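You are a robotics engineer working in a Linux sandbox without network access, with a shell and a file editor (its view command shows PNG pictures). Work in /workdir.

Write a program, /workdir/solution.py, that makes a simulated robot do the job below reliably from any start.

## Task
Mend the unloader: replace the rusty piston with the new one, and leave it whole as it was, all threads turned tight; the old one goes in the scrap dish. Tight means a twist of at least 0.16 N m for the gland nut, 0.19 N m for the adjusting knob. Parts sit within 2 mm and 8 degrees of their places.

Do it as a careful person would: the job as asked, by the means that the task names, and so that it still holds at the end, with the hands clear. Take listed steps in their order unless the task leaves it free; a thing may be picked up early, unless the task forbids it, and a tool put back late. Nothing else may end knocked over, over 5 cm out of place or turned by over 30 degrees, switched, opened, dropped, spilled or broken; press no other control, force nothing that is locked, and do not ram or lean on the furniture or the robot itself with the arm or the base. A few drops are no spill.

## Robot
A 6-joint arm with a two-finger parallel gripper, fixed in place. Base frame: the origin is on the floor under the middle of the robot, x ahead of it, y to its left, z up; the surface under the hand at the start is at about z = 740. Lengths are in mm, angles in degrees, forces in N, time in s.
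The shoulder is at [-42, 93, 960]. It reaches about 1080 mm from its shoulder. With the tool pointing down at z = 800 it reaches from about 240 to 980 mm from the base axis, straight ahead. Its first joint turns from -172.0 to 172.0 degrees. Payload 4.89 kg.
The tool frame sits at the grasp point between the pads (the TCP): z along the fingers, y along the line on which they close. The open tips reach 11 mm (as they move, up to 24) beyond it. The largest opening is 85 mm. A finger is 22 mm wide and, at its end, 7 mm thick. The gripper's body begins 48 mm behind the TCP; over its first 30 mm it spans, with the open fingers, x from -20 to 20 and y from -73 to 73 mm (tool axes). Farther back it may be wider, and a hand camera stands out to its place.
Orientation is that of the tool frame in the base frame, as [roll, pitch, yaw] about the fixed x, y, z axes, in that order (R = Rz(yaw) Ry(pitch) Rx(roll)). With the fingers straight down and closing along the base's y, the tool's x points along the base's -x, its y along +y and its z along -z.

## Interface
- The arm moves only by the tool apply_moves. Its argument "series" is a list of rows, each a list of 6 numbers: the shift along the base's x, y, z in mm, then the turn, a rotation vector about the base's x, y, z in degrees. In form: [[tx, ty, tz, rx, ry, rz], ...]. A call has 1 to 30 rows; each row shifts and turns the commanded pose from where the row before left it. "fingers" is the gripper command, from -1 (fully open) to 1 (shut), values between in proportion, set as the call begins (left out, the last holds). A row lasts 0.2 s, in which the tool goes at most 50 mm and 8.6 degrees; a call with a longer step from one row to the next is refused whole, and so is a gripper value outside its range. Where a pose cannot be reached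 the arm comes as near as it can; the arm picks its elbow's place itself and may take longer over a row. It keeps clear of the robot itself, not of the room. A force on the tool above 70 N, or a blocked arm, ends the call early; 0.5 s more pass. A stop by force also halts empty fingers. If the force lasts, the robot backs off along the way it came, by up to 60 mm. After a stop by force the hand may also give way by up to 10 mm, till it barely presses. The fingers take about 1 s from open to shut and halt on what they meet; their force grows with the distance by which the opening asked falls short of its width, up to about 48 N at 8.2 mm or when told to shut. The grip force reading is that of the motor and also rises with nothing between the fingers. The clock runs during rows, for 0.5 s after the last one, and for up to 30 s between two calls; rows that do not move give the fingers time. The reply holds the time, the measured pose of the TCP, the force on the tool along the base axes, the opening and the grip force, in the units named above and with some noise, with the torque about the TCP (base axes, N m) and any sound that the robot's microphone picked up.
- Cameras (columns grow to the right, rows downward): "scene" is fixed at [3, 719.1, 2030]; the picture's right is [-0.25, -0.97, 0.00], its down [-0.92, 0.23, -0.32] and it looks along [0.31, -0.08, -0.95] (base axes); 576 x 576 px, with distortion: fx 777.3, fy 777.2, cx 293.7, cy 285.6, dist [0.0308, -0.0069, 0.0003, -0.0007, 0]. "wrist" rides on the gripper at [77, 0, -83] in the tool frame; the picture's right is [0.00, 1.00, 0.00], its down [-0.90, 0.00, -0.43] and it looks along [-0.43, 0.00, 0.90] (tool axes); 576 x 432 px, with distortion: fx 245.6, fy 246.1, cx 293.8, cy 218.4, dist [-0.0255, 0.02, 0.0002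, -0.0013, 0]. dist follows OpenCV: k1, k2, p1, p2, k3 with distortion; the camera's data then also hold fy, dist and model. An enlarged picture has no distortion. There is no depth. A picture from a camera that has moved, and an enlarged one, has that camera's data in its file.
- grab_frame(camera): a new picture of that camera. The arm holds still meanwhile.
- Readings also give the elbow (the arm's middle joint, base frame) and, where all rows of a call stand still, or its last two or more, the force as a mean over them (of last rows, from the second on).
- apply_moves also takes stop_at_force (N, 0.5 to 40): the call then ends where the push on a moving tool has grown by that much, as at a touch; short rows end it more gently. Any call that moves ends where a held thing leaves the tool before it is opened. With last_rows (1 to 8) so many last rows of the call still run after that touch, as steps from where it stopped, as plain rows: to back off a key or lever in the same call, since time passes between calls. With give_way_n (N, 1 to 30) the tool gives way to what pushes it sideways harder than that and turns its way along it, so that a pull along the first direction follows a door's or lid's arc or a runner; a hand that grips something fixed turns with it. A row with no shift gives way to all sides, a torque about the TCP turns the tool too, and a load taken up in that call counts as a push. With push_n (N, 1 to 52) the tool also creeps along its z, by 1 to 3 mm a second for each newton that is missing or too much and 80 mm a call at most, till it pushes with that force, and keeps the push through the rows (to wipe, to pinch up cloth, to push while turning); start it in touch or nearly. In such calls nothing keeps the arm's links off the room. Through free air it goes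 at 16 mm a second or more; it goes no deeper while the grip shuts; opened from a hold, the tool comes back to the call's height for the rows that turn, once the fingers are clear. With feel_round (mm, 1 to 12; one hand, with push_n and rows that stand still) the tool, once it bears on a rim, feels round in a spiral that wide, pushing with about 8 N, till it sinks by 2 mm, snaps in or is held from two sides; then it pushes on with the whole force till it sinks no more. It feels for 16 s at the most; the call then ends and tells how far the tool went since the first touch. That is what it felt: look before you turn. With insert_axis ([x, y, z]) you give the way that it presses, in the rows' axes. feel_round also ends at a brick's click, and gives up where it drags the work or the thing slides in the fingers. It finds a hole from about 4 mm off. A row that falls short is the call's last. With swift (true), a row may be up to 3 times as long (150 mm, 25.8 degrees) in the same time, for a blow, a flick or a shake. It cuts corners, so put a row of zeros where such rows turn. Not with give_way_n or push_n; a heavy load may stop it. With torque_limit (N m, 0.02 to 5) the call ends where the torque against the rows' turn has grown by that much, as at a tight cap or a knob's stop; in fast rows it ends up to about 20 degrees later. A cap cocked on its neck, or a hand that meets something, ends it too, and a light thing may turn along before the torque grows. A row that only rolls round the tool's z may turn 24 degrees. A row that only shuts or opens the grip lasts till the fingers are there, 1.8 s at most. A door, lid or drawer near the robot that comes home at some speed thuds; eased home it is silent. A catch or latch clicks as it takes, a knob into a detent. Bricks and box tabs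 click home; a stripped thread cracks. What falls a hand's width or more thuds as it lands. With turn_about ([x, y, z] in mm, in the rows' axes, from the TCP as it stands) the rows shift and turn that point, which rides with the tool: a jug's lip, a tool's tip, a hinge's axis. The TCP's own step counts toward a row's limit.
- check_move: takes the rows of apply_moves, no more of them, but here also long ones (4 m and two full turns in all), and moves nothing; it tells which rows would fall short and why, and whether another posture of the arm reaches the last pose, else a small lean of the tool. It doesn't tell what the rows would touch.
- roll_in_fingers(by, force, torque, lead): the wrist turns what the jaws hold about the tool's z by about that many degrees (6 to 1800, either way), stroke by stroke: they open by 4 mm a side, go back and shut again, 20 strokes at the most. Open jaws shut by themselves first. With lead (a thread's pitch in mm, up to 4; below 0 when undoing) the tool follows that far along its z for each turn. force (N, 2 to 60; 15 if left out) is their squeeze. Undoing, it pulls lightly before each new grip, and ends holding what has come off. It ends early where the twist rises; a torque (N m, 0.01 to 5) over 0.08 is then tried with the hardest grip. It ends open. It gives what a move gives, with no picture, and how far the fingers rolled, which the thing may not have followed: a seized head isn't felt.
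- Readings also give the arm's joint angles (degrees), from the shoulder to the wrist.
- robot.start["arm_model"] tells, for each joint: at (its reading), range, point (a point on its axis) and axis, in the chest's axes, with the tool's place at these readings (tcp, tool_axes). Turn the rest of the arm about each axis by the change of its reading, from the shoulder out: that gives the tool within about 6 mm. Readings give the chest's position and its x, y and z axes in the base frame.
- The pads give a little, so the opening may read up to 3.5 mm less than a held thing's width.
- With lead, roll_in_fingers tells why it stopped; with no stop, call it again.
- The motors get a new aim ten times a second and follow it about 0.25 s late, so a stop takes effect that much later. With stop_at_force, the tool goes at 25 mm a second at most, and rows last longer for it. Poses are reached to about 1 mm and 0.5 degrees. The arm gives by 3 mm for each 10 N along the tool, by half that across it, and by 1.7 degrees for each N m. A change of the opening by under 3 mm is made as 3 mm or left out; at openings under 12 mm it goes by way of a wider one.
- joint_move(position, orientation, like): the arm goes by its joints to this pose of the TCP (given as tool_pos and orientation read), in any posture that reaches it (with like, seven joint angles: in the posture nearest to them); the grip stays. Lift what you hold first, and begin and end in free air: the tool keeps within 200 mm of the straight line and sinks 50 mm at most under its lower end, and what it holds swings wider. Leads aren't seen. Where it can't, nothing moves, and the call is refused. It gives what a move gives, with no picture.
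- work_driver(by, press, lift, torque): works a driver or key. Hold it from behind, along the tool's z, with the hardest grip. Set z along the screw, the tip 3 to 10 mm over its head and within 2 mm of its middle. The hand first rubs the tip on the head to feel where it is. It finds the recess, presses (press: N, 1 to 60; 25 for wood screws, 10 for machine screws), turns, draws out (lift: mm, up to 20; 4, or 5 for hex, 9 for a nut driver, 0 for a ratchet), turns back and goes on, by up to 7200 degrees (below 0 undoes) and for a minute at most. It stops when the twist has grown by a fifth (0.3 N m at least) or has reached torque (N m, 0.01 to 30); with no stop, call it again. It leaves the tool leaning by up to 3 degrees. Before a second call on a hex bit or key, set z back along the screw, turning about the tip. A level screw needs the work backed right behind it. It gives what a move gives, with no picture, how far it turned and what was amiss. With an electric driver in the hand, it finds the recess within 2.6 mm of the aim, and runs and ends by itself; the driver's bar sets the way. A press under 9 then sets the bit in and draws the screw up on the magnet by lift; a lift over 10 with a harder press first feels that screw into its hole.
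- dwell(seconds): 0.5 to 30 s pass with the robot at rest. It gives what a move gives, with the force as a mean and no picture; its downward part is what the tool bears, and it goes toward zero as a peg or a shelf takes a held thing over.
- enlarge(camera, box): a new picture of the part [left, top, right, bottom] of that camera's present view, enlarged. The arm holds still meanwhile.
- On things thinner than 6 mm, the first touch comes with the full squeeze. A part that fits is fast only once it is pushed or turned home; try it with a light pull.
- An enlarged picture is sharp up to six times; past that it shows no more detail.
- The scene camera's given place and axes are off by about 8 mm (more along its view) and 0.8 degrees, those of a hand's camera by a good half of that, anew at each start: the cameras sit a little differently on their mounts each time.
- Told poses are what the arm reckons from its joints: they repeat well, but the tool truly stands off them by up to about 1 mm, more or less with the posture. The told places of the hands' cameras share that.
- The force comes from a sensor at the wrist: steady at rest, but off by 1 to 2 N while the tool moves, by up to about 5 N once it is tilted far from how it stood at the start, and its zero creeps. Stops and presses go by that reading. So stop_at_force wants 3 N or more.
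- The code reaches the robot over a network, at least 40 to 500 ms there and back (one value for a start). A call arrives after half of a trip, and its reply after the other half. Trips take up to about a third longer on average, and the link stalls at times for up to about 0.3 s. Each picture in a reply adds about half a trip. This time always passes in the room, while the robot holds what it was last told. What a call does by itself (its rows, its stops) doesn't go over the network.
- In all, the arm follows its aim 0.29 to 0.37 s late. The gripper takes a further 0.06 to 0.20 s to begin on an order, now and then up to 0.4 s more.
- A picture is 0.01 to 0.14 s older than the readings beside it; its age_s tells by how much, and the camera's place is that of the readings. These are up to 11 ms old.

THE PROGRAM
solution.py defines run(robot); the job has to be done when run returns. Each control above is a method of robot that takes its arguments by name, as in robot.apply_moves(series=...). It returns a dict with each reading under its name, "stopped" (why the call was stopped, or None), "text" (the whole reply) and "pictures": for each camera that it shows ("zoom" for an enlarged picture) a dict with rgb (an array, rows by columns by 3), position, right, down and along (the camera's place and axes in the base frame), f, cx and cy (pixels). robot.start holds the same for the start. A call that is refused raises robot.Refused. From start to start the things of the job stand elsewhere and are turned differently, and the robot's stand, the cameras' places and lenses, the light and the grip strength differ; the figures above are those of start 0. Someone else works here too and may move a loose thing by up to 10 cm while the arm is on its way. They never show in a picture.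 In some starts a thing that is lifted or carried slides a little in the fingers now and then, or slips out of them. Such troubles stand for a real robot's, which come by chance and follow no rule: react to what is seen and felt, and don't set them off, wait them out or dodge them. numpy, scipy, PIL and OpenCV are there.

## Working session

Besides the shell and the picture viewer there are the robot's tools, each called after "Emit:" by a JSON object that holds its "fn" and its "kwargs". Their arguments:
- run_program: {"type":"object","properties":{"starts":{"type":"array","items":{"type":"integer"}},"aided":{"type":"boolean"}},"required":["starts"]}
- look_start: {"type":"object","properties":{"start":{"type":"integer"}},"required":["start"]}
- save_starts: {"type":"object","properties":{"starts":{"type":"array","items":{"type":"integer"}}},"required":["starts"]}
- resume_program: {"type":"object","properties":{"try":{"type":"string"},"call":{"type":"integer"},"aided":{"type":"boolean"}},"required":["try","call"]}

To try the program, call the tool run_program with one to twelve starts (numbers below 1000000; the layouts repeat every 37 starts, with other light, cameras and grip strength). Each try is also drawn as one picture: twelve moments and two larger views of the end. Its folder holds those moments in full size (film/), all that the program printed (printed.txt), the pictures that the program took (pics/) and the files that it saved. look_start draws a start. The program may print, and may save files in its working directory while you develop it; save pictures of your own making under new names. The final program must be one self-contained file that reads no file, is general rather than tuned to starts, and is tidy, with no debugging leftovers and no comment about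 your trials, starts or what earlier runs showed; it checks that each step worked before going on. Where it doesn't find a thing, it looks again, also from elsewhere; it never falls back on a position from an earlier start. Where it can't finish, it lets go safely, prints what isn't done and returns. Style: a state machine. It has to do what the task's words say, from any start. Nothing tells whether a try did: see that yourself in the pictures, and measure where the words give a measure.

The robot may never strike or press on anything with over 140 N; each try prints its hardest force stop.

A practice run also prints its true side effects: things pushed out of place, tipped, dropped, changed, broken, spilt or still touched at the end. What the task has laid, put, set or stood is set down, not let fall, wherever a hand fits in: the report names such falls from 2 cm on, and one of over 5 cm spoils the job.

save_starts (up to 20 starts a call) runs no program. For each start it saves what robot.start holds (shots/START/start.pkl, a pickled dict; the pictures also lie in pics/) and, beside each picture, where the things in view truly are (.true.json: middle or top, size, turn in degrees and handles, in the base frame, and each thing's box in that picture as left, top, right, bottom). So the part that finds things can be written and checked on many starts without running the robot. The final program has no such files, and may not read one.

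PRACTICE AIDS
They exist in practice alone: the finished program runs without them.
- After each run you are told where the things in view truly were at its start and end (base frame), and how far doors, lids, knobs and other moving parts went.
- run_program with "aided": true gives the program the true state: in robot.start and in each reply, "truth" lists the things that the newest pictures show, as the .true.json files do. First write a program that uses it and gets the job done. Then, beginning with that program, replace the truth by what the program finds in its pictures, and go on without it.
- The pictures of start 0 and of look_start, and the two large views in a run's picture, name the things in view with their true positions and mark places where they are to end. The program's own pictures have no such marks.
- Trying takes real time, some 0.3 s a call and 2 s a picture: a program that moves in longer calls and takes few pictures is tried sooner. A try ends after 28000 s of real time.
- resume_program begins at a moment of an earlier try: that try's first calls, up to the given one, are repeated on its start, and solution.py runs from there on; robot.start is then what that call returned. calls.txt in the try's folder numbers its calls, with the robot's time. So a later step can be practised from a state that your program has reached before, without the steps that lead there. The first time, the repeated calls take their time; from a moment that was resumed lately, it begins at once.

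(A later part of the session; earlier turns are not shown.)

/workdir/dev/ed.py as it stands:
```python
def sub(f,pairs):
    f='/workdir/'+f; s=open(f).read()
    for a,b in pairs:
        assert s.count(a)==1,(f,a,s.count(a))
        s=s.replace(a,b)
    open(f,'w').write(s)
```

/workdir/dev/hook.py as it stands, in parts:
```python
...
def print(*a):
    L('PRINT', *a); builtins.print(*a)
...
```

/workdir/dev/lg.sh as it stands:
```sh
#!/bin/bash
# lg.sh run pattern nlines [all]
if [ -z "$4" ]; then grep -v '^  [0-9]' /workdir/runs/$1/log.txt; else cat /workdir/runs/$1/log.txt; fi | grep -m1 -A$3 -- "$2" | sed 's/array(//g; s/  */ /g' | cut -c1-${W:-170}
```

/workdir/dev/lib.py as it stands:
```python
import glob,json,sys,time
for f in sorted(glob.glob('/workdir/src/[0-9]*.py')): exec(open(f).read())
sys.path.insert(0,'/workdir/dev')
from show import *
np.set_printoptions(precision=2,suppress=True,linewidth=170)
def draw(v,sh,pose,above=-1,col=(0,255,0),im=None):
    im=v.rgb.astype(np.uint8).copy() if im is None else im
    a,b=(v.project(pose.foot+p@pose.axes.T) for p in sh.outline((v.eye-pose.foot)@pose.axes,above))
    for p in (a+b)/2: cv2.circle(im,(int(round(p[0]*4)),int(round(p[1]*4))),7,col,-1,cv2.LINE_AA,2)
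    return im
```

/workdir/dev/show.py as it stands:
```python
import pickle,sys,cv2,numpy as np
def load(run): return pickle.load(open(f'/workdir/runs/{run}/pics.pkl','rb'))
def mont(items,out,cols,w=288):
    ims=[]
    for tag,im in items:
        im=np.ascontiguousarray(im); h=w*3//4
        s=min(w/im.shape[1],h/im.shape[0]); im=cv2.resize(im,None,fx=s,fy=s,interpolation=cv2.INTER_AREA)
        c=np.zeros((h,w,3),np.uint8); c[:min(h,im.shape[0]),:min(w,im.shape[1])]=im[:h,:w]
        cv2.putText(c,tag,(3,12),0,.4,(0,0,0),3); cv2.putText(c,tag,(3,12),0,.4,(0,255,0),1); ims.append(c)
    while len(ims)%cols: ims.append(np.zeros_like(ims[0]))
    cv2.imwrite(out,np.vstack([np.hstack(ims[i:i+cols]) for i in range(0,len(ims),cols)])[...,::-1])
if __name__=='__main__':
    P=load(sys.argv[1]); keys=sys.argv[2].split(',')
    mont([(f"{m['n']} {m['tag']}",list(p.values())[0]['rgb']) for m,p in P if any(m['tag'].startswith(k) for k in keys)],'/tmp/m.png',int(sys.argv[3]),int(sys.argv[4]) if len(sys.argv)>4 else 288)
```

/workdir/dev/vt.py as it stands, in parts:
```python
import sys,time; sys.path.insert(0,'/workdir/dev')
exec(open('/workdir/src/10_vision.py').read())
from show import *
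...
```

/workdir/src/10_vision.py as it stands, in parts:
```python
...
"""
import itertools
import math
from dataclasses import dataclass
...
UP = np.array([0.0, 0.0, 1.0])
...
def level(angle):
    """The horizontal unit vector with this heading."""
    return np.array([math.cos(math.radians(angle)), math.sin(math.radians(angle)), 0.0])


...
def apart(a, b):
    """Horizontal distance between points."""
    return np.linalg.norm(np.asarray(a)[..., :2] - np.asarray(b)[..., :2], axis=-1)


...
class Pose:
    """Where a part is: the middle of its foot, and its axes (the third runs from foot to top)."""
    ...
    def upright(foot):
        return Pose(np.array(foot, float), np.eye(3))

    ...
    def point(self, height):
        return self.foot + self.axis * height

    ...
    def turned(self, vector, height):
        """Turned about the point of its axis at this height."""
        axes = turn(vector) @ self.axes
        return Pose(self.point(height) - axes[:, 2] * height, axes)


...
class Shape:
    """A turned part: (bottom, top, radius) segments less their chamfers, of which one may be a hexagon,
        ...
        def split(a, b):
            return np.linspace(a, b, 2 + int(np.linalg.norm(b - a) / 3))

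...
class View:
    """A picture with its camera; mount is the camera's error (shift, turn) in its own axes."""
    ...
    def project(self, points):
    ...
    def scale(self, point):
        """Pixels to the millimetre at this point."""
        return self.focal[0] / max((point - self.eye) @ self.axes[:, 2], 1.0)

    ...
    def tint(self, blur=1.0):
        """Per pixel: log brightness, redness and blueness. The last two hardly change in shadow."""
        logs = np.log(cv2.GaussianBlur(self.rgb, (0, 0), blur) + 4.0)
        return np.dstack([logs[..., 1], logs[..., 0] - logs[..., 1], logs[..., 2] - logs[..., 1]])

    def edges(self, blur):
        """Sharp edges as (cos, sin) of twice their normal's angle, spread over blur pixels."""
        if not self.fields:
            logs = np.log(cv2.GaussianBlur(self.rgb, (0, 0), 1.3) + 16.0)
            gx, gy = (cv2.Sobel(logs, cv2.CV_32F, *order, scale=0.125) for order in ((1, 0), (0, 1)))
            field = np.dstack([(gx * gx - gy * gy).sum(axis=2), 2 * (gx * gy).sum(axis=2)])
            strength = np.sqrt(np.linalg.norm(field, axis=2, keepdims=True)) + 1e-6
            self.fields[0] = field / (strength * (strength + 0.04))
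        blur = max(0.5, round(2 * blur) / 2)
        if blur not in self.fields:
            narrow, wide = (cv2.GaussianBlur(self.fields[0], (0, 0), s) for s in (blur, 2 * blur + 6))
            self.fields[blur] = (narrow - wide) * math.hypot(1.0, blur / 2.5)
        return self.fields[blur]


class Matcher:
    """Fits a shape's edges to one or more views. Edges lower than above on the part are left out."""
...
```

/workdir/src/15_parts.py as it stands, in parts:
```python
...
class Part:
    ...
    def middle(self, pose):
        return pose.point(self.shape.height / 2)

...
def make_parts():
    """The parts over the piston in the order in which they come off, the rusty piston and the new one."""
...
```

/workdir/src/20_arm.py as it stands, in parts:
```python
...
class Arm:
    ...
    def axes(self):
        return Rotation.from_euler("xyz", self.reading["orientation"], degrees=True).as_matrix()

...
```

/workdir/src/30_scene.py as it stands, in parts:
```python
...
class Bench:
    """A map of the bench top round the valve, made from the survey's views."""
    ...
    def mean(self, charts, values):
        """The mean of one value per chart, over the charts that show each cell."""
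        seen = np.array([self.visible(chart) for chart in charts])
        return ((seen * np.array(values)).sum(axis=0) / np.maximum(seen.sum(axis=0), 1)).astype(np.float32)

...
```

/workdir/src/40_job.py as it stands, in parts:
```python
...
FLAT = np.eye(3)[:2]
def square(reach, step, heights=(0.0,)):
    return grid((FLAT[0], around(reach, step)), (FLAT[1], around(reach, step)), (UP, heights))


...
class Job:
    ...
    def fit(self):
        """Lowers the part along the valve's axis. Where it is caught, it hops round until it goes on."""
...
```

Emit:
{"fn": "run_program", "kwargs": {"starts": [0,1,3,6,8,9], "aided": true}}

```text
start 0: the program ran to its end; ended at 1034 s after 512 calls; force stops 0; side effects: none; picture: runs/020_start0/film.png
truly, at the start (base frame, mm): new piston middle [495.0, 595.0, 790.0], turned -90.0 degrees; adjusting knob middle [455.0, 730.0, 853.0], turned -90.0 degrees; scrap top [304.0, 699.0, 744.0], turned 103.0 degrees; swivel castor middle [389.0, 386.0, 790.0], turned -90.0 degrees; green nozzle middle [341.0, 389.0, 757.0], turned -90.0 degrees; yellow nozzle middle [341.0, 343.0, 757.0], turned -90.0 degrees; height spacer middle [389.0, 343.0, 764.0], turned -90.0 degrees; quick coupler middle [389.0, 297.0, 775.0], turned -90.0 degrees; jet strainer middle [341.0, 297.0, 756.0], turned -90.0 degrees; quick coupler middle [389.0, 251.0, 775.0], turned -90.0 degrees; jet strainer middle [341.0, 251.0, 756.0], turned -90.0 degrees; scrap dish middle [304.0, 699.0, 752.0], turned 103.0 degrees
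truly, at the end (base frame, mm): adjusting knob middle [455.0, 730.0, 853.0], turned 162.0 degrees; rusty piston middle [306.0, 692.0, 750.0], turned 15.0 degrees; scrap top [304.0, 698.0, 744.0], turned 103.0 degrees; scrap dish middle [304.0, 698.0, 752.0], turned 103.0 degrees; swivel castor middle [389.0, 386.0, 790.0], turned -90.0 degrees; green nozzle middle [341.0, 389.0, 757.0], turned -90.0 degrees; yellow nozzle middle [341.0, 343.0, 757.0], turned -90.0 degrees; height spacer middle [389.0, 343.0, 764.0], turned -90.0 degrees
Setback in LIFT: it slipped out of the fingers.
Setback in LIFT: it slipped out of the fingers.
The unloader is mended.

start 1: the program ran to its end; ended at 1507 s after 690 calls; force stops 0; side effects: none; picture: runs/020_start1/film.png
truly, at the start (base frame, mm): new piston middle [495.0, 545.0, 790.0], turned -90.0 degrees; adjusting knob middle [455.0, 680.0, 853.0], turned -90.0 degrees; scrap top [412.0, 498.0, 744.0], turned 101.0 degrees; swivel castor middle [389.0, 336.0, 790.0], turned -90.0 degrees; quick coupler middle [389.0, 247.0, 775.0], turned -90.0 degrees; quick coupler middle [389.0, 201.0, 775.0], turned -90.0 degrees; height spacer middle [389.0, 293.0, 764.0], turned -90.0 degrees; jet strainer middle [341.0, 247.0, 756.0], turned -90.0 degrees; yellow nozzle middle [341.0, 293.0, 757.0], turned -90.0 degrees; jet strainer middle [341.0, 201.0, 756.0], turned -90.0 degrees; spray bar middle [522.0, 145.0, 777.0], turned -90.0 degrees; green nozzle middle [341.0, 339.0, 757.0], turned -90.0 degrees; broom leaflet middle [704.0, 145.0, 873.0], turned -90.0 degrees; scrap dish middle [412.0, 498.0, 752.0], turned 101.0 degrees
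truly, at the end (base frame, mm): new piston middle [455.0, 680.0, 843.0], turned -82.0 degrees; spring washer middle [279.0, 540.0, 744.0], turned -81.0 degrees; valve spring middle [279.0, 756.0, 755.0], turned -74.0 degrees; spring washer middle [291.0, 612.0, 744.0], turned -79.0 degrees; gland nut middle [372.0, 808.0, 749.0], turned 150.0 degrees; adjusting knob middle [316.0, 683.0, 783.0], turned 166.0 degrees; rusty piston middle [413.0, 495.0, 750.0], turned 16.0 degrees; scrap top [412.0, 498.0, 744.0], turned 101.0 degrees; swivel castor middle [389.0, 336.0, 790.0], turned -90.0 degrees; scrap dish middle [412.0, 498.0, 752.0], turned 101.0 degrees; green nozzle middle [341.0, 339.0, 757.0], turned -90.0 degrees; height spacer middle [389.0, 293.0, 764.0], turned -90.0 degrees; yellow nozzle middle [341.0, 293.0, 757.0], turned -90.0 degrees; quick coupler middle [389.0, 247.0, 775.0], turned -90.0 degrees; valve leaflet middle [673.0, 600.0, 873.0], turned -82.0 degrees; jet strainer middle [341.0, 247.0, 756.0], turned -90.0 degrees
truly, parts that move: service kit box right front ear turns from 90 (shut) to 0 (open) degrees: -0 at the start, -0 to -0 on the way, -0 at the end; service kit box right side turns from 90 (shut) to 0 (open) degrees: 0 at the start, 0 to 0 on the way, 0 at the end; service kit box right back ear turns from 90 (shut) to 0 (open) degrees: 0 at the start, 0 to 0 on the way, 0 at the end; service kit box right lid wing turns from 90 (shut) to 0 (open) degrees: 0 at the start, 0 to 0 on the way, 0 at the end
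Setback in LIFT: it slipped out of the fingers.
Setback in LIFT: it slipped out of the fingers.
Setback in LIFT: it slipped out of the fingers.
Setback in PARK: it slipped out of the fingers.
Setback in LIFT: it slipped out of the fingers.
Setback in PICK: the gland nut is not where it was.
Setback in PICK: the gland nut is not where it was.
Setback in PICK: the gland nut is not where it was.
Setback in PICK: the gland nut is not where it was.
Setback in PICK: the gland nut is not where it was.
Setback in PICK: the gland nut is not where it was.
Setback in PICK: the gland nut is not where it was.
Cannot go on: the gland nut was not found.
Not done: fit the gland nut; fit the lower washer; fit the valve spring; fit the top washer; fit the adjusting knob.

start 3: the program ran to its end; ended at 1267 s after 724 calls; force stops 0; side effects: none; picture: runs/020_start3/film.png
truly, at the start (base frame, mm): new piston middle [545.0, -545.0, 790.0], turned 180.0 degrees; adjusting knob middle [680.0, -505.0, 853.0], turned 180.0 degrees; scrap top [480.0, -403.0, 744.0], turned 175.0 degrees; swivel castor middle [336.0, -439.0, 790.0], turned -180.0 degrees; green nozzle middle [339.0, -391.0, 757.0], turned -180.0 degrees; yellow nozzle middle [293.0, -391.0, 757.0], turned -180.0 degrees; jet strainer middle [247.0, -391.0, 756.0], turned 180.0 degrees; quick coupler middle [247.0, -439.0, 775.0], turned -180.0 degrees; height spacer middle [293.0, -439.0, 764.0], turned -180.0 degrees; scrap dish middle [480.0, -403.0, 752.0], turned 175.0 degrees; jet strainer middle [201.0, -391.0, 756.0], turned 180.0 degrees; quick coupler middle [201.0, -439.0, 775.0], turned 180.0 degrees
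truly, at the end (base frame, mm): new piston middle [680.0, -505.0, 843.0], turned -170.0 degrees; spring washer middle [611.0, -406.0, 753.0], turned 54.0 degrees; valve spring middle [612.0, -333.0, 755.0], turned -165.0 degrees; spring washer middle [779.0, -344.0, 744.0], turned -166.0 degrees; gland nut middle [680.0, -505.0, 827.0], turned 176.0 degrees; adjusting knob middle [684.0, -357.0, 783.0], turned -46.0 degrees; rusty piston middle [485.0, -400.0, 750.0], turned -91.0 degrees; scrap top [483.0, -399.0, 744.0], turned 180.0 degrees; scrap dish middle [483.0, -399.0, 752.0], turned 180.0 degrees; swivel castor middle [336.0, -439.0, 790.0], turned -180.0 degrees; green nozzle middle [339.0, -391.0, 757.0], turned -180.0 degrees; yellow nozzle middle [293.0, -391.0, 757.0], turned -180.0 degrees; height spacer middle [293.0, -439.0, 764.0], turned -180.0 degrees; quick coupler middle [247.0, -439.0, 775.0], turned -180.0 degrees; valve leaflet middle [604.0, -708.0, 873.0], turned 169.0 degrees
truly, parts that move: service kit box right front ear turns from 90 (shut) to 0 (open) degrees: -0 at the start, -0 to -0 on the way, -0 at the end; service kit box right side turns from 90 (shut) to 0 (open) degrees: 0 at the start, 0 to 0 on the way, 0 at the end; service kit box right back ear turns from 90 (shut) to 0 (open) degrees: 0 at the start, 0 to 0 on the way, 0 at the end
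Setback in LIFT: it slipped out of the fingers.
Setback in LIFT: it slipped out of the fingers.
Setback in SCRAP: it slipped out of the fingers.
Setback in LIFT: it slipped out of the fingers.
Setback in PICK: the lower washer is not where it was.
Setback in PICK: the lower washer is not where it was.
Setback in PICK: the lower washer is not where it was.
Setback in PICK: the lower washer is not where it was.
Setback in PICK: the lower washer is not where it was.
Setback in PICK: the lower washer is not where it was.
Setback in PICK: the lower washer is not where it was.
Setback in PICK: the lower washer is not where it was.
Cannot go on: the lower washer was not found.
Not done: fit the lower washer; fit the valve spring; fit the top washer; fit the adjusting knob.

start 6: the program ran to its end; ended at 1560 s after 670 calls; force stops 0; side effects: none; picture: runs/020_start6/film.png
truly, at the start (base frame, mm): new piston middle [495.0, -545.0, 790.0], turned 180.0 degrees; adjusting knob middle [630.0, -505.0, 853.0], turned 180.0 degrees; scrap top [495.0, -397.0, 744.0], turned -180.0 degrees; swivel castor middle [286.0, -439.0, 790.0], turned 180.0 degrees; quick coupler middle [197.0, -439.0, 775.0], turned 180.0 degrees; height spacer middle [243.0, -439.0, 764.0], turned 180.0 degrees; quick coupler middle [151.0, -439.0, 775.0], turned 180.0 degrees; yellow nozzle middle [243.0, -391.0, 757.0], turned 180.0 degrees; green nozzle middle [289.0, -391.0, 757.0], turned 180.0 degrees; jet strainer middle [197.0, -391.0, 756.0], turned 180.0 degrees; jet strainer middle [151.0, -391.0, 756.0], turned 180.0 degrees; spray bar middle [95.0, -572.0, 777.0], turned 180.0 degrees; broom leaflet middle [95.0, -754.0, 873.0], turned 180.0 degrees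; scrap dish middle [495.0, -397.0, 752.0], turned -180.0 degrees
truly, at the end (base frame, mm): new piston middle [496.0, -545.0, 791.0], turned -167.0 degrees; spring washer middle [562.0, -597.0, 744.0], turned 136.0 degrees; valve spring middle [766.0, -345.0, 755.0], turned -154.0 degrees; spring washer middle [513.0, -645.0, 744.0], turned 170.0 degrees; gland nut middle [742.0, -406.0, 749.0], turned 134.0 degrees; adjusting knob middle [670.0, -357.0, 783.0], turned -41.0 degrees; rusty piston middle [493.0, -398.0, 750.0], turned -91.0 degrees; scrap top [495.0, -397.0, 744.0], turned -180.0 degrees; scrap dish middle [495.0, -397.0, 752.0], turned -180.0 degrees; swivel castor middle [286.0, -439.0, 790.0], turned 180.0 degrees; green nozzle middle [289.0, -391.0, 757.0], turned 180.0 degrees; yellow nozzle middle [243.0, -391.0, 757.0], turned 180.0 degrees; height spacer middle [243.0, -439.0, 764.0], turned 180.0 degrees; quick coupler middle [197.0, -439.0, 775.0], turned 180.0 degrees
truly, parts that move: service kit box right front ear turns from 90 (shut) to 0 (open) degrees: -0 at the start, -0 to -0 on the way, -0 at the end; service kit box right side turns from 90 (shut) to 0 (open) degrees: 0 at the start, 0 to 0 on the way, 0 at the end; service kit box front wall turns from 90 (shut) to 0 (open) degrees: -0 at the start, -0 to -0 on the way, -0 at the end; service kit box wall top turns from 90 (shut) to 0 (open) degrees: -0 at the start, -0 to -0 on the way, -0 at the end; service kit box inner wall turns from 90 (shut) to 0 (open) degrees: 0 at the start, 0 to 0 on the way, 0 at the end; service kit box right lid wing turns from 90 (shut) to 0 (open) degrees: 0 at the start, 0 to 0 on the way, 0 at the end; service kit box left front ear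 turns from 90 (shut) to 0 (open) degrees: -0 at the start, -0 to -0 on the way, -0 at the end
Setback in LIFT: it slipped out of the fingers.
Setback in LIFT: it slipped out of the fingers.
Setback in LIFT: it slipped out of the fingers.
Setback in LIFT: it slipped out of the fingers.
Setback in PICK: the new piston is not where it was.
Setback in PICK: the new piston is not where it was.
Setback in PICK: the new piston is not where it was.
Setback in PICK: the new piston is not where it was.
Setback in PICK: the new piston is not where it was.
Setback in PICK: the new piston is not where it was.
Setback in PICK: the new piston is not where it was.
Setback in PICK: the new piston is not where it was.
Cannot go on: the new piston was not found.
Not done: fit the new piston; fit the gland nut; fit the lower washer; fit the valve spring; fit the top washer; fit the adjusting knob.

start 8: the program ran to its end; ended at 780 s after 286 calls; force stops 0; side effects: ul knob on the floor; picture: runs/020_start8/film.png
truly, at the start (base frame, mm): new piston middle [595.0, -545.0, 790.0], turned 180.0 degrees; adjusting knob middle [730.0, -505.0, 853.0], turned 180.0 degrees; scrap top [534.0, -396.0, 744.0], turned -169.0 degrees
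truly, at the end (base frame, mm): new piston middle [595.0, -545.0, 790.0], turned 180.0 degrees; spring washer middle [730.0, -505.0, 841.0], turned 180.0 degrees; valve spring middle [730.0, -505.0, 860.0], turned 180.0 degrees; spring washer middle [730.0, -505.0, 880.0], turned 180.0 degrees; gland nut middle [730.0, -505.0, 827.0], turned 180.0 degrees; adjusting knob middle [671.0, -308.0, 25.0], turned 137.0 degrees; rusty piston middle [730.0, -505.0, 842.0], turned 180.0 degrees; scrap top [534.0, -396.0, 744.0], turned -169.0 degrees; scrap dish middle [534.0, -396.0, 752.0], turned -169.0 degrees; swivel castor middle [386.0, -439.0, 790.0], turned -180.0 degrees; green nozzle middle [389.0, -391.0, 757.0], turned -180.0 degrees; yellow nozzle middle [343.0, -391.0, 757.0], turned -180.0 degrees; height spacer middle [343.0, -439.0, 764.0], turned -180.0 degrees; quick coupler middle [297.0, -439.0, 775.0], turned -180.0 degrees; jet strainer middle [297.0, -391.0, 756.0], turned 180.0 degrees; quick coupler middle [251.0, -439.0, 775.0], turned 180.0 degrees
Setback in PARK: it slipped out of the fingers.
Cannot go on: the adjusting knob was not found.
Not done: park the adjusting knob; park the top washer; park the valve spring; park the lower washer; park the gland nut; scrap the rusty piston; fit the new piston; fit the gland nut; fit the lower washer; fit the valve spring; fit the top washer; fit the adjusting knob.

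start 9: the program ran to its end; ended at 1345 s after 713 calls; force stops 0; side effects: none; picture: runs/020_start9/film.png
truly, at the start (base frame, mm): new piston middle [672.0, 170.0, 790.0], turned -45.0 degrees; adjusting knob middle [548.0, 237.0, 853.0], turned -45.0 degrees; scrap top [743.0, 111.0, 744.0], turned 24.0 degrees; green nozzle middle [709.0, -85.0, 757.0], turned -45.0 degrees; swivel castor middle [745.0, -53.0, 790.0], turned -45.0 degrees; yellow nozzle middle [741.0, -117.0, 757.0], turned -45.0 degrees
truly, at the end (base frame, mm): adjusting knob middle [548.0, 237.0, 853.0], turned 85.0 degrees; rusty piston middle [742.0, 110.0, 750.0], turned -67.0 degrees; scrap top [743.0, 111.0, 744.0], turned 24.0 degrees; swivel castor middle [745.0, -53.0, 790.0], turned -45.0 degrees; scrap dish middle [743.0, 111.0, 752.0], turned 24.0 degrees; green nozzle middle [709.0, -85.0, 757.0], turned -45.0 degrees; height spacer middle [775.0, -83.0, 764.0], turned -45.0 degrees; yellow nozzle middle [741.0, -117.0, 757.0], turned -45.0 degrees; quick coupler middle [808.0, -116.0, 775.0], turned -45.0 degrees; valve leaflet middle [806.0, 370.0, 873.0], turned -52.0 degrees; jet strainer middle [774.0, -150.0, 756.0], turned -45.0 degrees; quick coupler middle [840.0, -149.0, 775.0], turned -45.0 degrees; jet strainer middle [806.0, -182.0, 756.0], turned -45.0 degrees
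truly, parts that move: service kit box right side turns from 90 (shut) to 0 (open) degrees: 0 at the start, 0 to 0 on the way, 0 at the end; service kit box right back ear turns from 90 (shut) to 0 (open) degrees: 0 at the start, 0 to 0 on the way, 0 at the end
Setback in LIFT: it slipped out of the fingers.
Setback in LIFT: it slipped out of the fingers.
Setback in PICK: the valve spring is not where it was.
Setback in PICK: the valve spring is not where it was.
Setback in PICK: the fingers did not close on the valve spring.
Setback in PICK: the valve spring is not where it was.
Setback in PICK: the fingers did not close on the valve spring.
Setback in LIFT: it slipped out of the fingers.
The unloader is mended.
```

```bash
cd /workdir && cat > dev/dr.py <<'P'
import sys,re
# condensed: after each DROP/slip until the next LIFT
for run in sys.argv[1:]:
    L=[l.rstrip() for l in open(f'/workdir/runs/{run}/log.txt') if not l.startswith('  ')]
    print('#',run); n=0
    for l in L:
        if l.startswith('DROP') or ('Setback' in l and n<=0 and n>-99): n=7; print(' ',re.sub(' +',' ',l)[:110]); continue
        if l.startswith('== LIFT'): n=0
        if n>0 and l.startswith(('SEE','PRINT')) and 'slipped' not in l:
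            n-=1; print('    ',re.sub(' +',' ',l)[:120])
            if n==0: n=-99
P
python3 dev/dr.py 020_start0 020_start1 020_start3 020_start6 020_start9 | sed 's/SEE //; s/PRINT Setback in //' | cut -c1-118
```

```text
# 020_start0
  DROP scrap the rusty piston LIFT [ -4. -7.4 153.3]
     214 rusty piston True 0.42 mid=[454.4 730.1 842.7] lean=0 err=[-0.6 0.1 -0.3] tilt=0
     218 rusty piston True 0.49 mid=[453.8 730.3 842.7] lean=0 err=[-1.2 0.3 -0.3] tilt=0
  DROP fit the top washer LIFT [ -43.9 -118.1 125.4]
     384 top washer False 0.06 mid=[455.5 730.4 882.1] lean=0 err=[ 0.5 0.4 41.1] tilt=0
     399 top washer True 0.29 mid=[408.8 612.2 742. ] lean=0 err=[-0.2 0.2 -2. ] tilt=0
     403 top washer True 0.43 mid=[407.9 612.4 744.3] lean=0 err=[-1.1 0.4 0.3] tilt=0
# 020_start1
  DROP park the top washer LIFT [ 0.4 0.3 184.1]
     115 top washer True 0.32 mid=[455.7 678.7 879.7] lean=0 err=[ 0.7 -0.3 -0.3] tilt=0
     119 top washer True 0.34 mid=[455.6 678.7 879.7] lean=0 err=[ 0.6 -0.3 -0.3] tilt=0
  DROP park the valve spring LIFT [ 0.1 -0.2 185.2]
     151 valve spring True 0.17 mid=[457.3 679.5 858. ] lean=0 err=[ 1.3 -0.5 -2. ] tilt=0
     155 valve spring True 0.17 mid=[456.5 680. 858. ] lean=0 err=[ 0.5 -0. -2. ] tilt=0
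  DROP park the lower washer LIFT [ 0.3 0.4 147. ]
     187 lower washer True 0.30 mid=[456. 679.3 840.7] lean=0 err=[ 1. -0.7 -0.3] tilt=0
     191 lower washer True 0.28 mid=[456.3 679.4 840.7] lean=0 err=[ 1.3 -0.6 -0.3] tilt=0
  DROP park the gland nut GOAL [-98.5 72.9 204.8]
     255 gland nut False 0.10 mid=[455.6 679.8 842.2] lean=0 err=[ 98.6 -72.2 93.2] tilt=0
     270 gland nut True 0.31 mid=[357.1 751.9 750.1] lean=0 err=[ 0.1 -0.1 1.1] tilt=0
     274 gland nut True 0.54 mid=[357. 751.8 749.4] lean=0 err=[ 0. -0.2 0.4] tilt=0
  DROP fit the gland nut LIFT [-103.5 75.5 116.5]
     357 gland nut False 0.09 mid=[456.1 679.5 843.2] lean=0 notruth
     372 gland nut True 0.27 mid=[372.3 806.6 746. ] lean=0 err=[ 0.3 -1.4 -3. ] tilt=180
     376 gland nut False 0.18 mid=[370.8 804.6 749.4] lean=0 err=[-1.2 -3.4 0.4] tilt=180
     PICK: the gland nut is not where it was.
     384 gland nut False 0.08 mid=[455.9 679.6 843.5] lean=0 err=[ 83.9 -128.4 94.5] tilt=180
     399 gland nut True 0.27 mid=[372.5 806.5 746.4] lean=0 err=[ 0.5 -1.5 -2.6] tilt=180
     403 gland nut False 0.20 mid=[371. 804.7 749.4] lean=0 err=[-1. -3.3 0.4] tilt=180
# 020_start3
  DROP park the valve spring LIFT [ -0.2 0.3 158.9]
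     139 valve spring True 0.15 mid=[ 679.3 -504. 862.6] lean=0 err=[-0.7 1. 2.6] tilt=0
     143 valve spring True 0.20 mid=[ 677.4 -503.7 862.6] lean=0 err=[-2.6 1.3 2.6] tilt=0
  DROP park the gland nut LIFT [ 0.1 0.2 158.8]
     223 gland nut True 0.34 mid=[ 678.6 -504.5 830.7] lean=0 err=[-1.4 0.5 -0.3] tilt=0
     227 gland nut True 0.36 mid=[ 678.4 -504.6 830.7] lean=0 err=[-1.6 0.4 -0.3] tilt=0
  DROP scrap the rusty piston GOAL [-113.5 67.2 206.7]
     267 rusty piston False 0.05 mid=[ 676.8 -505.9 857.7] lean=0 err=[142.8 -67.9 92.7] tilt=72
     282 rusty piston True 0.27 mid=[ 531.9 -441. 745.4] lean=90 err=[ -2.1 -3. -19.6] tilt=72
     286 rusty piston True 0.30 mid=[ 533.8 -437.7 750.3] lean=92 err=[ -0.2 0.3 -14.7] tilt=72
  DROP fit the lower washer LIFT [ 75.4 100.2 183.2]
     406 lower washer False 0.16 mid=[ 678.6 -504.9 832.5] lean=0 err=[-73.4 -88.9 79.5] tilt=90
     421 lower washer True 0.41 mid=[ 750.8 -414.7 754.8] lean=85 err=[-1.2 1.3 1.8] tilt=90
     426 lower washer True 0.27 mid=[ 749.7 -415.4 752.8] lean=90 err=[-2.3 0.6 -0.2] tilt=90
  PICK: the lower washer is not where it was.
     454 lower washer False 0.16 mid=[ 678.6 -504.8 832.1] lean=0 err=[ 67.6 -98.8 79.1] tilt=90
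     469 lower washer False 0.14 mid=[ 531.5 -436.5 775. ] lean=78 err=[-79.5 -30.5 22. ] tilt=90
     475 lower washer False 0.16 mid=[ 547.4 -369.9 753.9] lean=88 err=[-63.6 36.1 0.9] tilt=90
     481 lower washer True 0.34 mid=[ 608.9 -405.2 752.9] lean=91 err=[-2.1 0.8 -0.1] tilt=90
     485 lower washer False 0.36 mid=[ 610.6 -406.3 752.8] lean=90 err=[-0.4 -0.3 -0.2] tilt=90
     PICK: the lower washer is not where it was.
     493 lower washer False 0.16 mid=[ 678.6 -505. 832.7] lean=0 err=[ 67.6 -99. 79.7] tilt=90
# 020_start6
  DROP park the adjusting knob LIFT [ 0.4 -0. 184.9]
     103 adjusting knob True 0.38 mid=[ 629.9 -505.6 859.1] lean=0 err=[-0.1 -0.6 0.1] tilt=0
     107 adjusting knob True 0.37 mid=[ 629.7 -505.4 859.1] lean=0 err=[-0.3 -0.4 0.1] tilt=0
  DROP park the valve spring LIFT [ -0.1 0.3 171.7]
     160 valve spring True 0.20 mid=[ 629.5 -505.6 861.1] lean=0 err=[-0.5 -0.6 1.1] tilt=0
     164 valve spring True 0.22 mid=[ 629.1 -505.1 861.1] lean=0 err=[-0.9 -0.1 1.1] tilt=0
  DROP park the lower washer LIFT [ 0.5 -0. 167. ]
     196 lower washer True 0.29 mid=[ 629.9 -505.5 840.9] lean=0 err=[-0.1 -0.5 -0.1] tilt=0
     200 lower washer True 0.29 mid=[ 629.7 -505.7 840.9] lean=0 err=[-0.3 -0.7 -0.1] tilt=0
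  DROP fit the new piston LIFT [-134.6 -39.8 135.9]
     304 new piston False 0.09 mid=[ 627. -503.4 837.4] lean=0 err=[131. 41.6 46.4] tilt=0
     319 new piston False 0.43 mid=[ 493. -398.1 751.1] lean=92 err=[ -3. 146.9 -39.9] tilt=0
     325 new piston False 0.09 mid=[ 677.7 -432.1 744.9] lean=97 err=[181.7 112.9 -46.1] tilt=0
     331 new piston False 0.27 mid=[ 479.9 -397.4 751.6] lean=91 err=[-16.1 147.6 -39.4] tilt=0
     337 new piston False 0.17 mid=[ 683.9 -508.6 747.4] lean=94 err=[187.9 36.4 -43.6] tilt=0
     343 new piston False 0.27 mid=[ 480.4 -397. 751.8] lean=90 err=[-15.6 148. -39.2] tilt=0
     349 new piston False 0.43 mid=[ 492.9 -398.5 750.8] lean=92 err=[ -3.1 146.5 -40.2] tilt=0
# 020_start9
  DROP scrap the rusty piston LIFT [ -7.6 -3.6 166.8]
     223 rusty piston True 0.52 mid=[547.9 237.5 843. ] lean=0 err=[-0.1 0.5 -0. ] tilt=0
     227 rusty piston True 0.57 mid=[547.2 237.1 843. ] lean=0 err=[-0.8 0.1 -0. ] tilt=0
  DROP fit the valve spring LIFT [-164.2 51.6 69.9]
     369 valve spring False 0.05 mid=[546.5 237.3 873.6] lean=0 notruth
     384 valve spring True 0.19 mid=[362.8 310.6 745.4] lean=85 err=[-2.2 4.6 -5.6] tilt=90
     388 valve spring False 0.11 mid=[368.9 305.8 751. ] lean=90 err=[ 3.9 -0.2 0. ] tilt=90
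     PICK: the valve spring is not where it was.
     396 valve spring False 0.10 mid=[546.3 237.1 857.2] lean=0 err=[181.3 -68.9 106.2] tilt=90
     411 valve spring True 0.20 mid=[365.5 302.6 770.4] lean=79 err=[ 0.5 -3.4 19.4] tilt=90
     415 valve spring False 0.09 mid=[370.8 302.2 770.4] lean=79 err=[ 5.8 -3.8 19.4] tilt=90
  DROP fit the adjusting knob LIFT [-104.3 -103.9 122.2]
     617 adjusting knob False 0.07 mid=[547.7 236.7 852.9] lean=0 err=[106.7 105.7 69.9] tilt=0
     632 adjusting knob True 0.31 mid=[441.2 132.1 782.2] lean=0 err=[ 0.2 1.1 -0.8] tilt=0
     636 adjusting knob True 0.41 mid=[440.8 131.9 783.3] lean=0 err=[-0.2 0.9 0.3] tilt=0
```

```bash
cd /workdir && python3 - <<'P'
exec(open('/workdir/dev/lib.py').read())
it=[]
for run,ns in (('020_start1',(370,372,376)),('020_start3',(282,421,426,485)),('020_start9',(382,384,388)),('020_start6',(304,313))):
    it+=[(f"{run[4:]} {m['n']}",list(q.values())[0]['rgb']) for m,q in load(run) if m['n'] in ns]
mont(it,'/tmp/m.png',4,300)
P
dev/lg.sh 020_start3 'SEE 426' 7 all;  dev/lg.sh 020_start6 'SEE 349' 12; grep DROP runs/020_start8/log.txt; grep -m1 -B3 'DROP' runs/020_start8/log.txt | cut -c1-120
```

```text
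SEE 426 lower washer True 0.27 mid=[ 749.7 -415.4 752.8] lean=90 err=[-2.3 0.6 -0.2] tilt=90
 427 759.0 n=1 p=[757.7, -418.0, 805.8] o=[-179.9, 19.8, -16.4] F=[1.4, 0.3, 1.1] T=0.03 w=42.4 g=0.0 
 428 761.4 n=8 p=[756.3, -418.2, 773.5] o=[-179.9, 19.9, -16.3] F=[0.8, -0.3, 1.2] T=-0.01 w=42.4 g=0.1 
 429 764.3 n=16 p=[756.5, -418.3, 764.2] o=[-179.9, 19.9, -16.3] F=[0.8, -0.1, 1.8] T=0.0 w=42.4 g=0.1 stopped in row 11: FORCE
 430 765.4 n=2 p=[756.7, -418.4, 771.6] o=[-179.9, 19.8, -16.3] F=[0.3, 0.0, 0.9] T=-0.02 w=42.4 g=0.0 
 431 767.8 n=2 p=[756.7, -418.4, 771.6] o=[-179.9, 19.8, -16.3] F=[0.58, -0.08, 0.93] T=-0.02 w=25.6 g=38.9 
== LIFT fit the lower washer n=431 t=767.8
 432 771.0 n=12 p=[745.9, -411.3, 934.8] o=[-179.9, 19.9, -16.3] F=[1.0, -0.2, 0.2] T=0.0 w=25.6 g=39.5 
SEE 349 new piston False 0.43 mid=[ 492.9 -398.5 750.8] lean=92 err=[ -3.1 146.5 -40.2] tilt=0
REST [ 629.8 -505.5 740.3] 4.0s
SEE 355 new piston False 0.14 mid=[ 642.6 -477.2 749.8] lean=82 err=[146.6 67.8 -41.2] tilt=0
LEAN [ 487.8 -395.5 740.3] 18.2s
SEE 355 new piston False 0.43 mid=[ 492.9 -398.1 751.2] lean=92 err=[ -3.1 146.9 -39.8] tilt=0
LEAN [ 667.8 -395.5 740.3] 17.0s
SEE 355 new piston False 0.16 mid=[ 668.4 -374.4 775.8] lean=168 err=[172.4 170.6 -15.2] tilt=0
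LEAN [ 443.8 -421.5 740.3] 17.8s
SEE 355 new piston True 0.22 mid=[ 439.2 -400. 805. ] lean=167 err=[-56.8 145. 14. ] tilt=0
== PICK fit the new piston n=355 t=766.3
PLAN [ 453.7 -392.6 783.1] yaw-home=72 tilt=55.0 (31.0,)
SEE 359 new piston False 0.07 mid=[ 445.1 -395.2 805. ] lean=167 err=[-50.9 149.8 14. ] tilt=0
PRINT Setback in PICK: the new piston is not where it was.
DROP park the adjusting knob GOAL [  5.7  69.9 236.9]
  90 172.3 n=7 p=[734.7, -436.0, 976.8] o=[-179.8, 0.1, -151.2] F=[-0.7, 0.3, -0.5] T=0.0 w=49.2 g=31.2 
  91 174.0 n=2 p=[734.8, -435.6, 976.7] o=[-179.8, 0.1, -151.7] F=[-0.67, 0.17, -0.17] T=-0.02 w=64.8 g=0.1 heard: thud
  92 175.8 n=2 p=[734.8, -435.6, 976.7] o=[-179.8, 0.1, -151.7] F=[-0.69, 0.19, 0.01] T=-0.01 w=40.8 g=0.1 heard: thud
DROP park the adjusting knob GOAL [  5.7  69.9 236.9]
```

View /tmp/m.png

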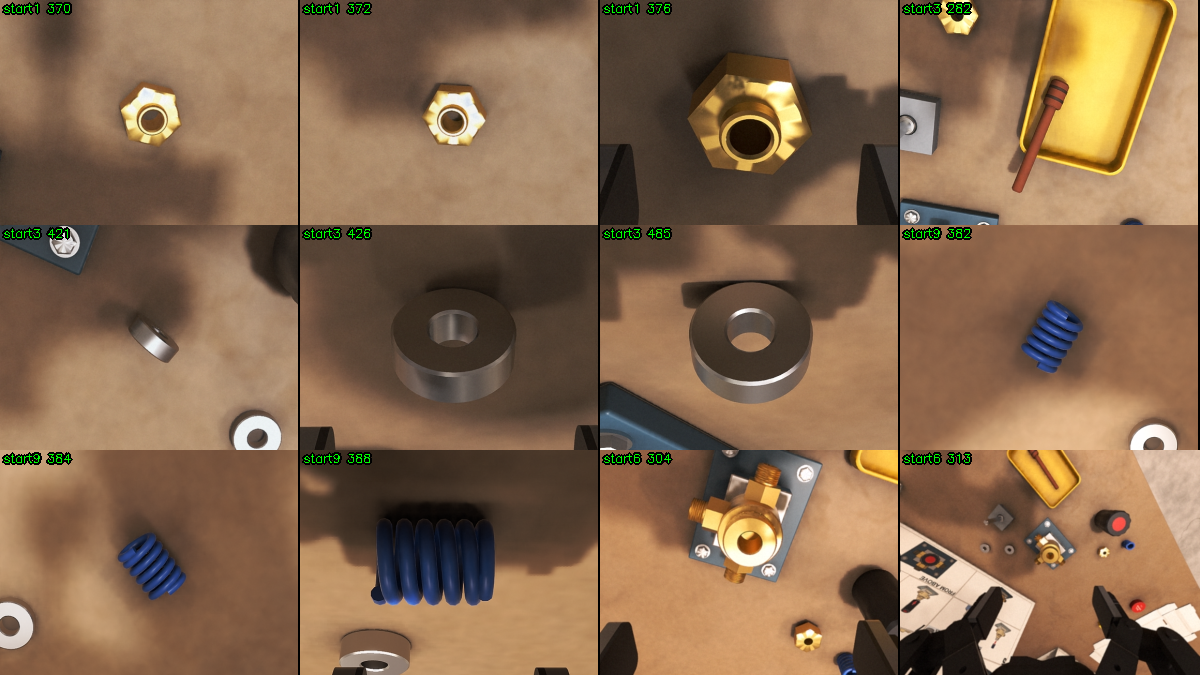

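```bash
cd /workdir && cat > /tmp/t8.py <<'P'
exec(open('/workdir/dev/lib.py').read())
st,ru,ne=make_parts(); nut=st[4]; spring=st[2]
def get(run,n):
    for m,q in load(run):
        if m['n']==n: return m,View(list(q.values())[0],m['mount'])
m,v=get('020_start1',376)
it=[]
p=Pose.upright([372,808,740.1]).turned([180,0,0],9.5)
for sh in (nut.shape,):
    s,q=Matcher([v],sh).fit([p],square(3,.5),FLAT,[]); print(s,nut.middle(q)); it.append(('inv',draw(v,sh,q)))
for r in (7,7.5,8,8.5):
    print(r,[round(Matcher([v],Shape(19,((0,h,r),(h,19,15.5)),bore=b,hexagon=1)).fit([q],square(1,.5),FLAT,[],keep=1)[0],2) for h in (5,6.5,8) for b in (4.85,5.5,6.2)])
m,v=get('020_start9',388)
p=Pose.upright([365,306,736]).turned(np.array(View(load('020_start9')[0][1]['wrist']).axes[:,0])*0+v.axes[:,1]*[1,1,0]/np.linalg.norm(v.axes[:2,1])*90,15)
print([t for t in m['truth'] if t['name']=='valve spring'])
it.append(('spr',draw(v,spring.shape,p)))
mont(it,'/tmp/m.png',2,560)
P
python3 /tmp/t8.py
```

```text
0.2646430286180843 [372.62 807.54 749.6 ]
7 [np.float64(0.35), np.float64(0.31), np.float64(0.31), np.float64(0.33), np.float64(0.37), np.float64(0.33), np.float64(0.19), np.float64(0.21), np.float64(0.2)]
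7.5 [np.float64(0.38), np.float64(0.33), np.float64(0.33), np.float64(0.29), np.float64(0.33), np.float64(0.31), np.float64(0.18), np.float64(0.19), np.float64(0.2)]
8 [np.float64(0.28), np.float64(0.25), np.float64(0.24), np.float64(0.25), np.float64(0.29), np.float64(0.26), np.float64(0.19), np.float64(0.17), np.float64(0.18)]
8.5 [np.float64(0.28), np.float64(0.24), np.float64(0.24), np.float64(0.26), np.float64(0.3), np.float64(0.28), np.float64(0.17), np.float64(0.18), np.float64(0.19)]
[{'name': 'valve spring', 'centre': [365.0, 306.0, 751.0], 'size': [22.0, 22.0, 30.0], 'yaw': 48.0, 'tilt': 90, 'foot_top_z': [740.0, 762.0]}]
```

View /tmp/m.png

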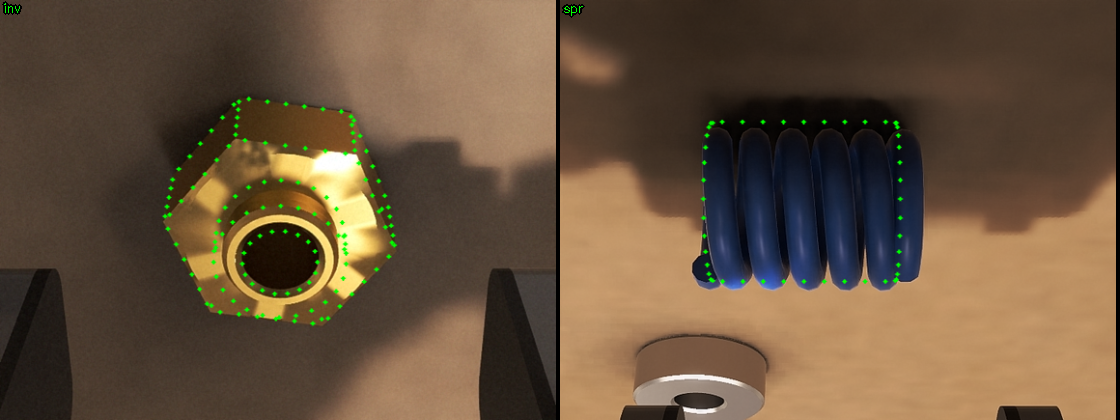

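```bash
cd /workdir && python3 - <<'P'
exec(open('dev/ed.py').read())
sub('src/10_vision.py',[
('''    def edges(self, blur):''','''    def painted(self, mask):
        """This view with only a mask in it."""
        view = copy.copy(self)
        view.rgb, view.fields = np.dstack([mask * np.float32(24)] * 3), {}
        return view

    def edges(self, blur):'''),
("import itertools\n","import copy\nimport itertools\n"),
])
P
cat > /tmp/t8.py <<'P'
exec(open('/workdir/dev/lib.py').read())
st,ru,ne=make_parts(); nut=st[4]; spring=st[2]
D=[]
for run in ['020_start%d'%i for i in (0,1,3,6,9)]+['018_start%d'%i for i in (2,4,7,13)]:
    P=load(run); W=[(m,q) for m,q in P if m['tag'].startswith('SURVEY') and 'wrist' in q][:4]
    B=Bench(W[0][0]['valve'],[View(q['wrist'],m['mount']) for m,q in W])
    for m,q in P:
        if 'zoom' in q and m['tag'].split(' ',1)[-1] in('valve spring','gland nut'):
            nm=m['tag'].split(' ',1)[1]; c=[t for t in m['truth'] if t['name']==nm]
            if c: D.append((run,m['n'],m['tag'],c[0],View(q['zoom'],m['mount']),B.colour))
pickle.dump([(a,b,c,d,dict(rgb=v.rgb.astype(np.uint8),position=v.eye,right=v.axes[:,0],down=v.axes[:,1],along=v.axes[:,2],f=v.focal[0],fy=v.focal[1],cx=v.centre[0],cy=v.centre[1]),e) for a,b,c,d,v,e in D],open('/tmp/D.pkl','wb'))
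print(len(D))
P
python3 /tmp/t8.py; cat > /tmp/t9.py <<'P'
exec(open('/workdir/dev/lib.py').read())
D=[(a,b,c,d,View(v),e) for a,b,c,d,v,e in pickle.load(open('/tmp/D.pkl','rb'))]
def inview(v,t):
    p=v.project(np.array(t['centre'])); return 60<p[0]<516 and 60<p[1]<375
def tp(t,h):
    p=Pose.upright(np.array(t['centre'])-UP*h/2)
    return [p] if t['tilt']<10 else [p.turned([180,0,0],h/2)] if t['tilt']>170 else [p.turned(level(a)*90,h/2) for a in range(0,180,10)]
N=[d for d in D if d[3]['name']=='gland nut' and inview(d[4],d[3])]
inv=[d for d in N if d[3]['tilt']>170 and d[2].startswith('PICK')][:2]; up=[d for d in N if d[3]['tilt']<5 and d[2].startswith(('PARK','PICK'))][::6]
for r,h,b in ((8.5,6.5,4.85),(7.4,6.5,4.85),(7.4,6,4.85),(7.4,5.5,4.85),(7.4,5,4.85),(7.2,6,5.1)):
    sh=Shape(19,((0,h,r),(h,19,15.5)),bore=b,hexagon=1)
    print(r,h,b,[np.mean([Matcher([d[4]],sh).fit(tp(d[3],19),square(2.4,.6),FLAT,[],keep=2)[0] for d in G]).round(3) for G in (inv,up)])
S=[d for d in D if d[3]['name']=='valve spring' and inview(d[4],d[3])]
def paint(v,col,t):
    k=int(5*v.scale(np.array(t['centre'])))|1
    mask=(v.tint(1.5)[...,2]-col[2]>0.45).astype(np.uint8)
    return v.painted(cv2.morphologyEx(mask,cv2.MORPH_CLOSE,cv2.getStructuringElement(cv2.MORPH_ELLIPSE,(k,k))))
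G={'lying':[d for d in S if d[3]['tilt']>80][::2],'bench':[d for d in S if d[3]['tilt']<5 and d[3]['centre'][2]<760][::2],'valve':[d for d in S if 855<d[3]['centre'][2]<865][::3],'hand':[d for d in S if d[3]['centre'][2]>900 or 770<d[3]['centre'][2]<800][::4]}
it=[]
for lo,hi,r,b in ((3,27.7,10.75,6.75),(1.5,28.5,10.75,0),(2.2,28,10.6,0),(1,29,10.6,0)):
    sh=Shape(30,((lo,hi,r),),bore=b); print(lo,hi,r,b)
    for k,g in G.items():
        R=[]
        for d in g:
            v=paint(d[4],d[5],d[3]); s,q=Matcher([v],sh).fit(tp(d[3],30),square(3,.6),FLAT,[UP] if k=='lying' else [],keep=2)
            R.append((s,apart(q.point(15),d[3]['centre'])))
            if lo==1.5 and len(R)<4: it.append((k,draw(v,sh,q,im=(v.rgb*6).astype(np.uint8))))
        R=np.array(R); print('  ',k,len(g),'score',R[:,0].min().round(2),R[:,0].mean().round(2),'err',R[:,1].mean().round(1),R[:,1].max().round(1))
mont(it,'/tmp/m.png',6,200)
P
python3 /tmp/t9.py
```

```text
256
8.5 6.5 4.85 [np.float64(0.237), np.float64(0.393)]
7.4 6.5 4.85 [np.float64(0.277), np.float64(0.394)]
7.4 6 4.85 [np.float64(0.302), np.float64(0.388)]
7.4 5.5 4.85 [np.float64(0.354), np.float64(0.364)]
7.4 5 4.85 [np.float64(0.386), np.float64(0.334)]
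7.2 6 5.1 [np.float64(0.327), np.float64(0.385)]
3 27.7 10.75 6.75
   lying 13 score 0.17 0.22 err 2.3 3.9
   bench 8 score 0.27 0.3 err 0.7 1.1
   valve 9 score 0.21 0.24 err 0.7 1.3
   hand 8 score 0.15 0.18 err 1.5 4.0
1.5 28.5 10.75 0
   lying 13 score 0.21 0.29 err 1.4 4.2
   bench 8 score 0.29 0.35 err 0.6 1.3
   valve 9 score 0.3 0.33 err 0.8 1.4
   hand 8 score 0.14 0.18 err 1.3 2.4
2.2 28 10.6 0
   lying 13 score 0.18 0.28 err 1.6 3.7
   bench 8 score 0.32 0.35 err 0.8 1.1
   valve 9 score 0.25 0.3 err 0.7 1.4
   hand 8 score 0.15 0.19 err 1.4 2.7
1 29 10.6 0
   lying 13 score 0.21 0.29 err 1.2 3.0
   bench 8 score 0.28 0.32 err 0.7 1.4
   valve 9 score 0.24 0.28 err 0.7 1.5
   hand 8 score 0.11 0.17 err 1.3 2.2
```

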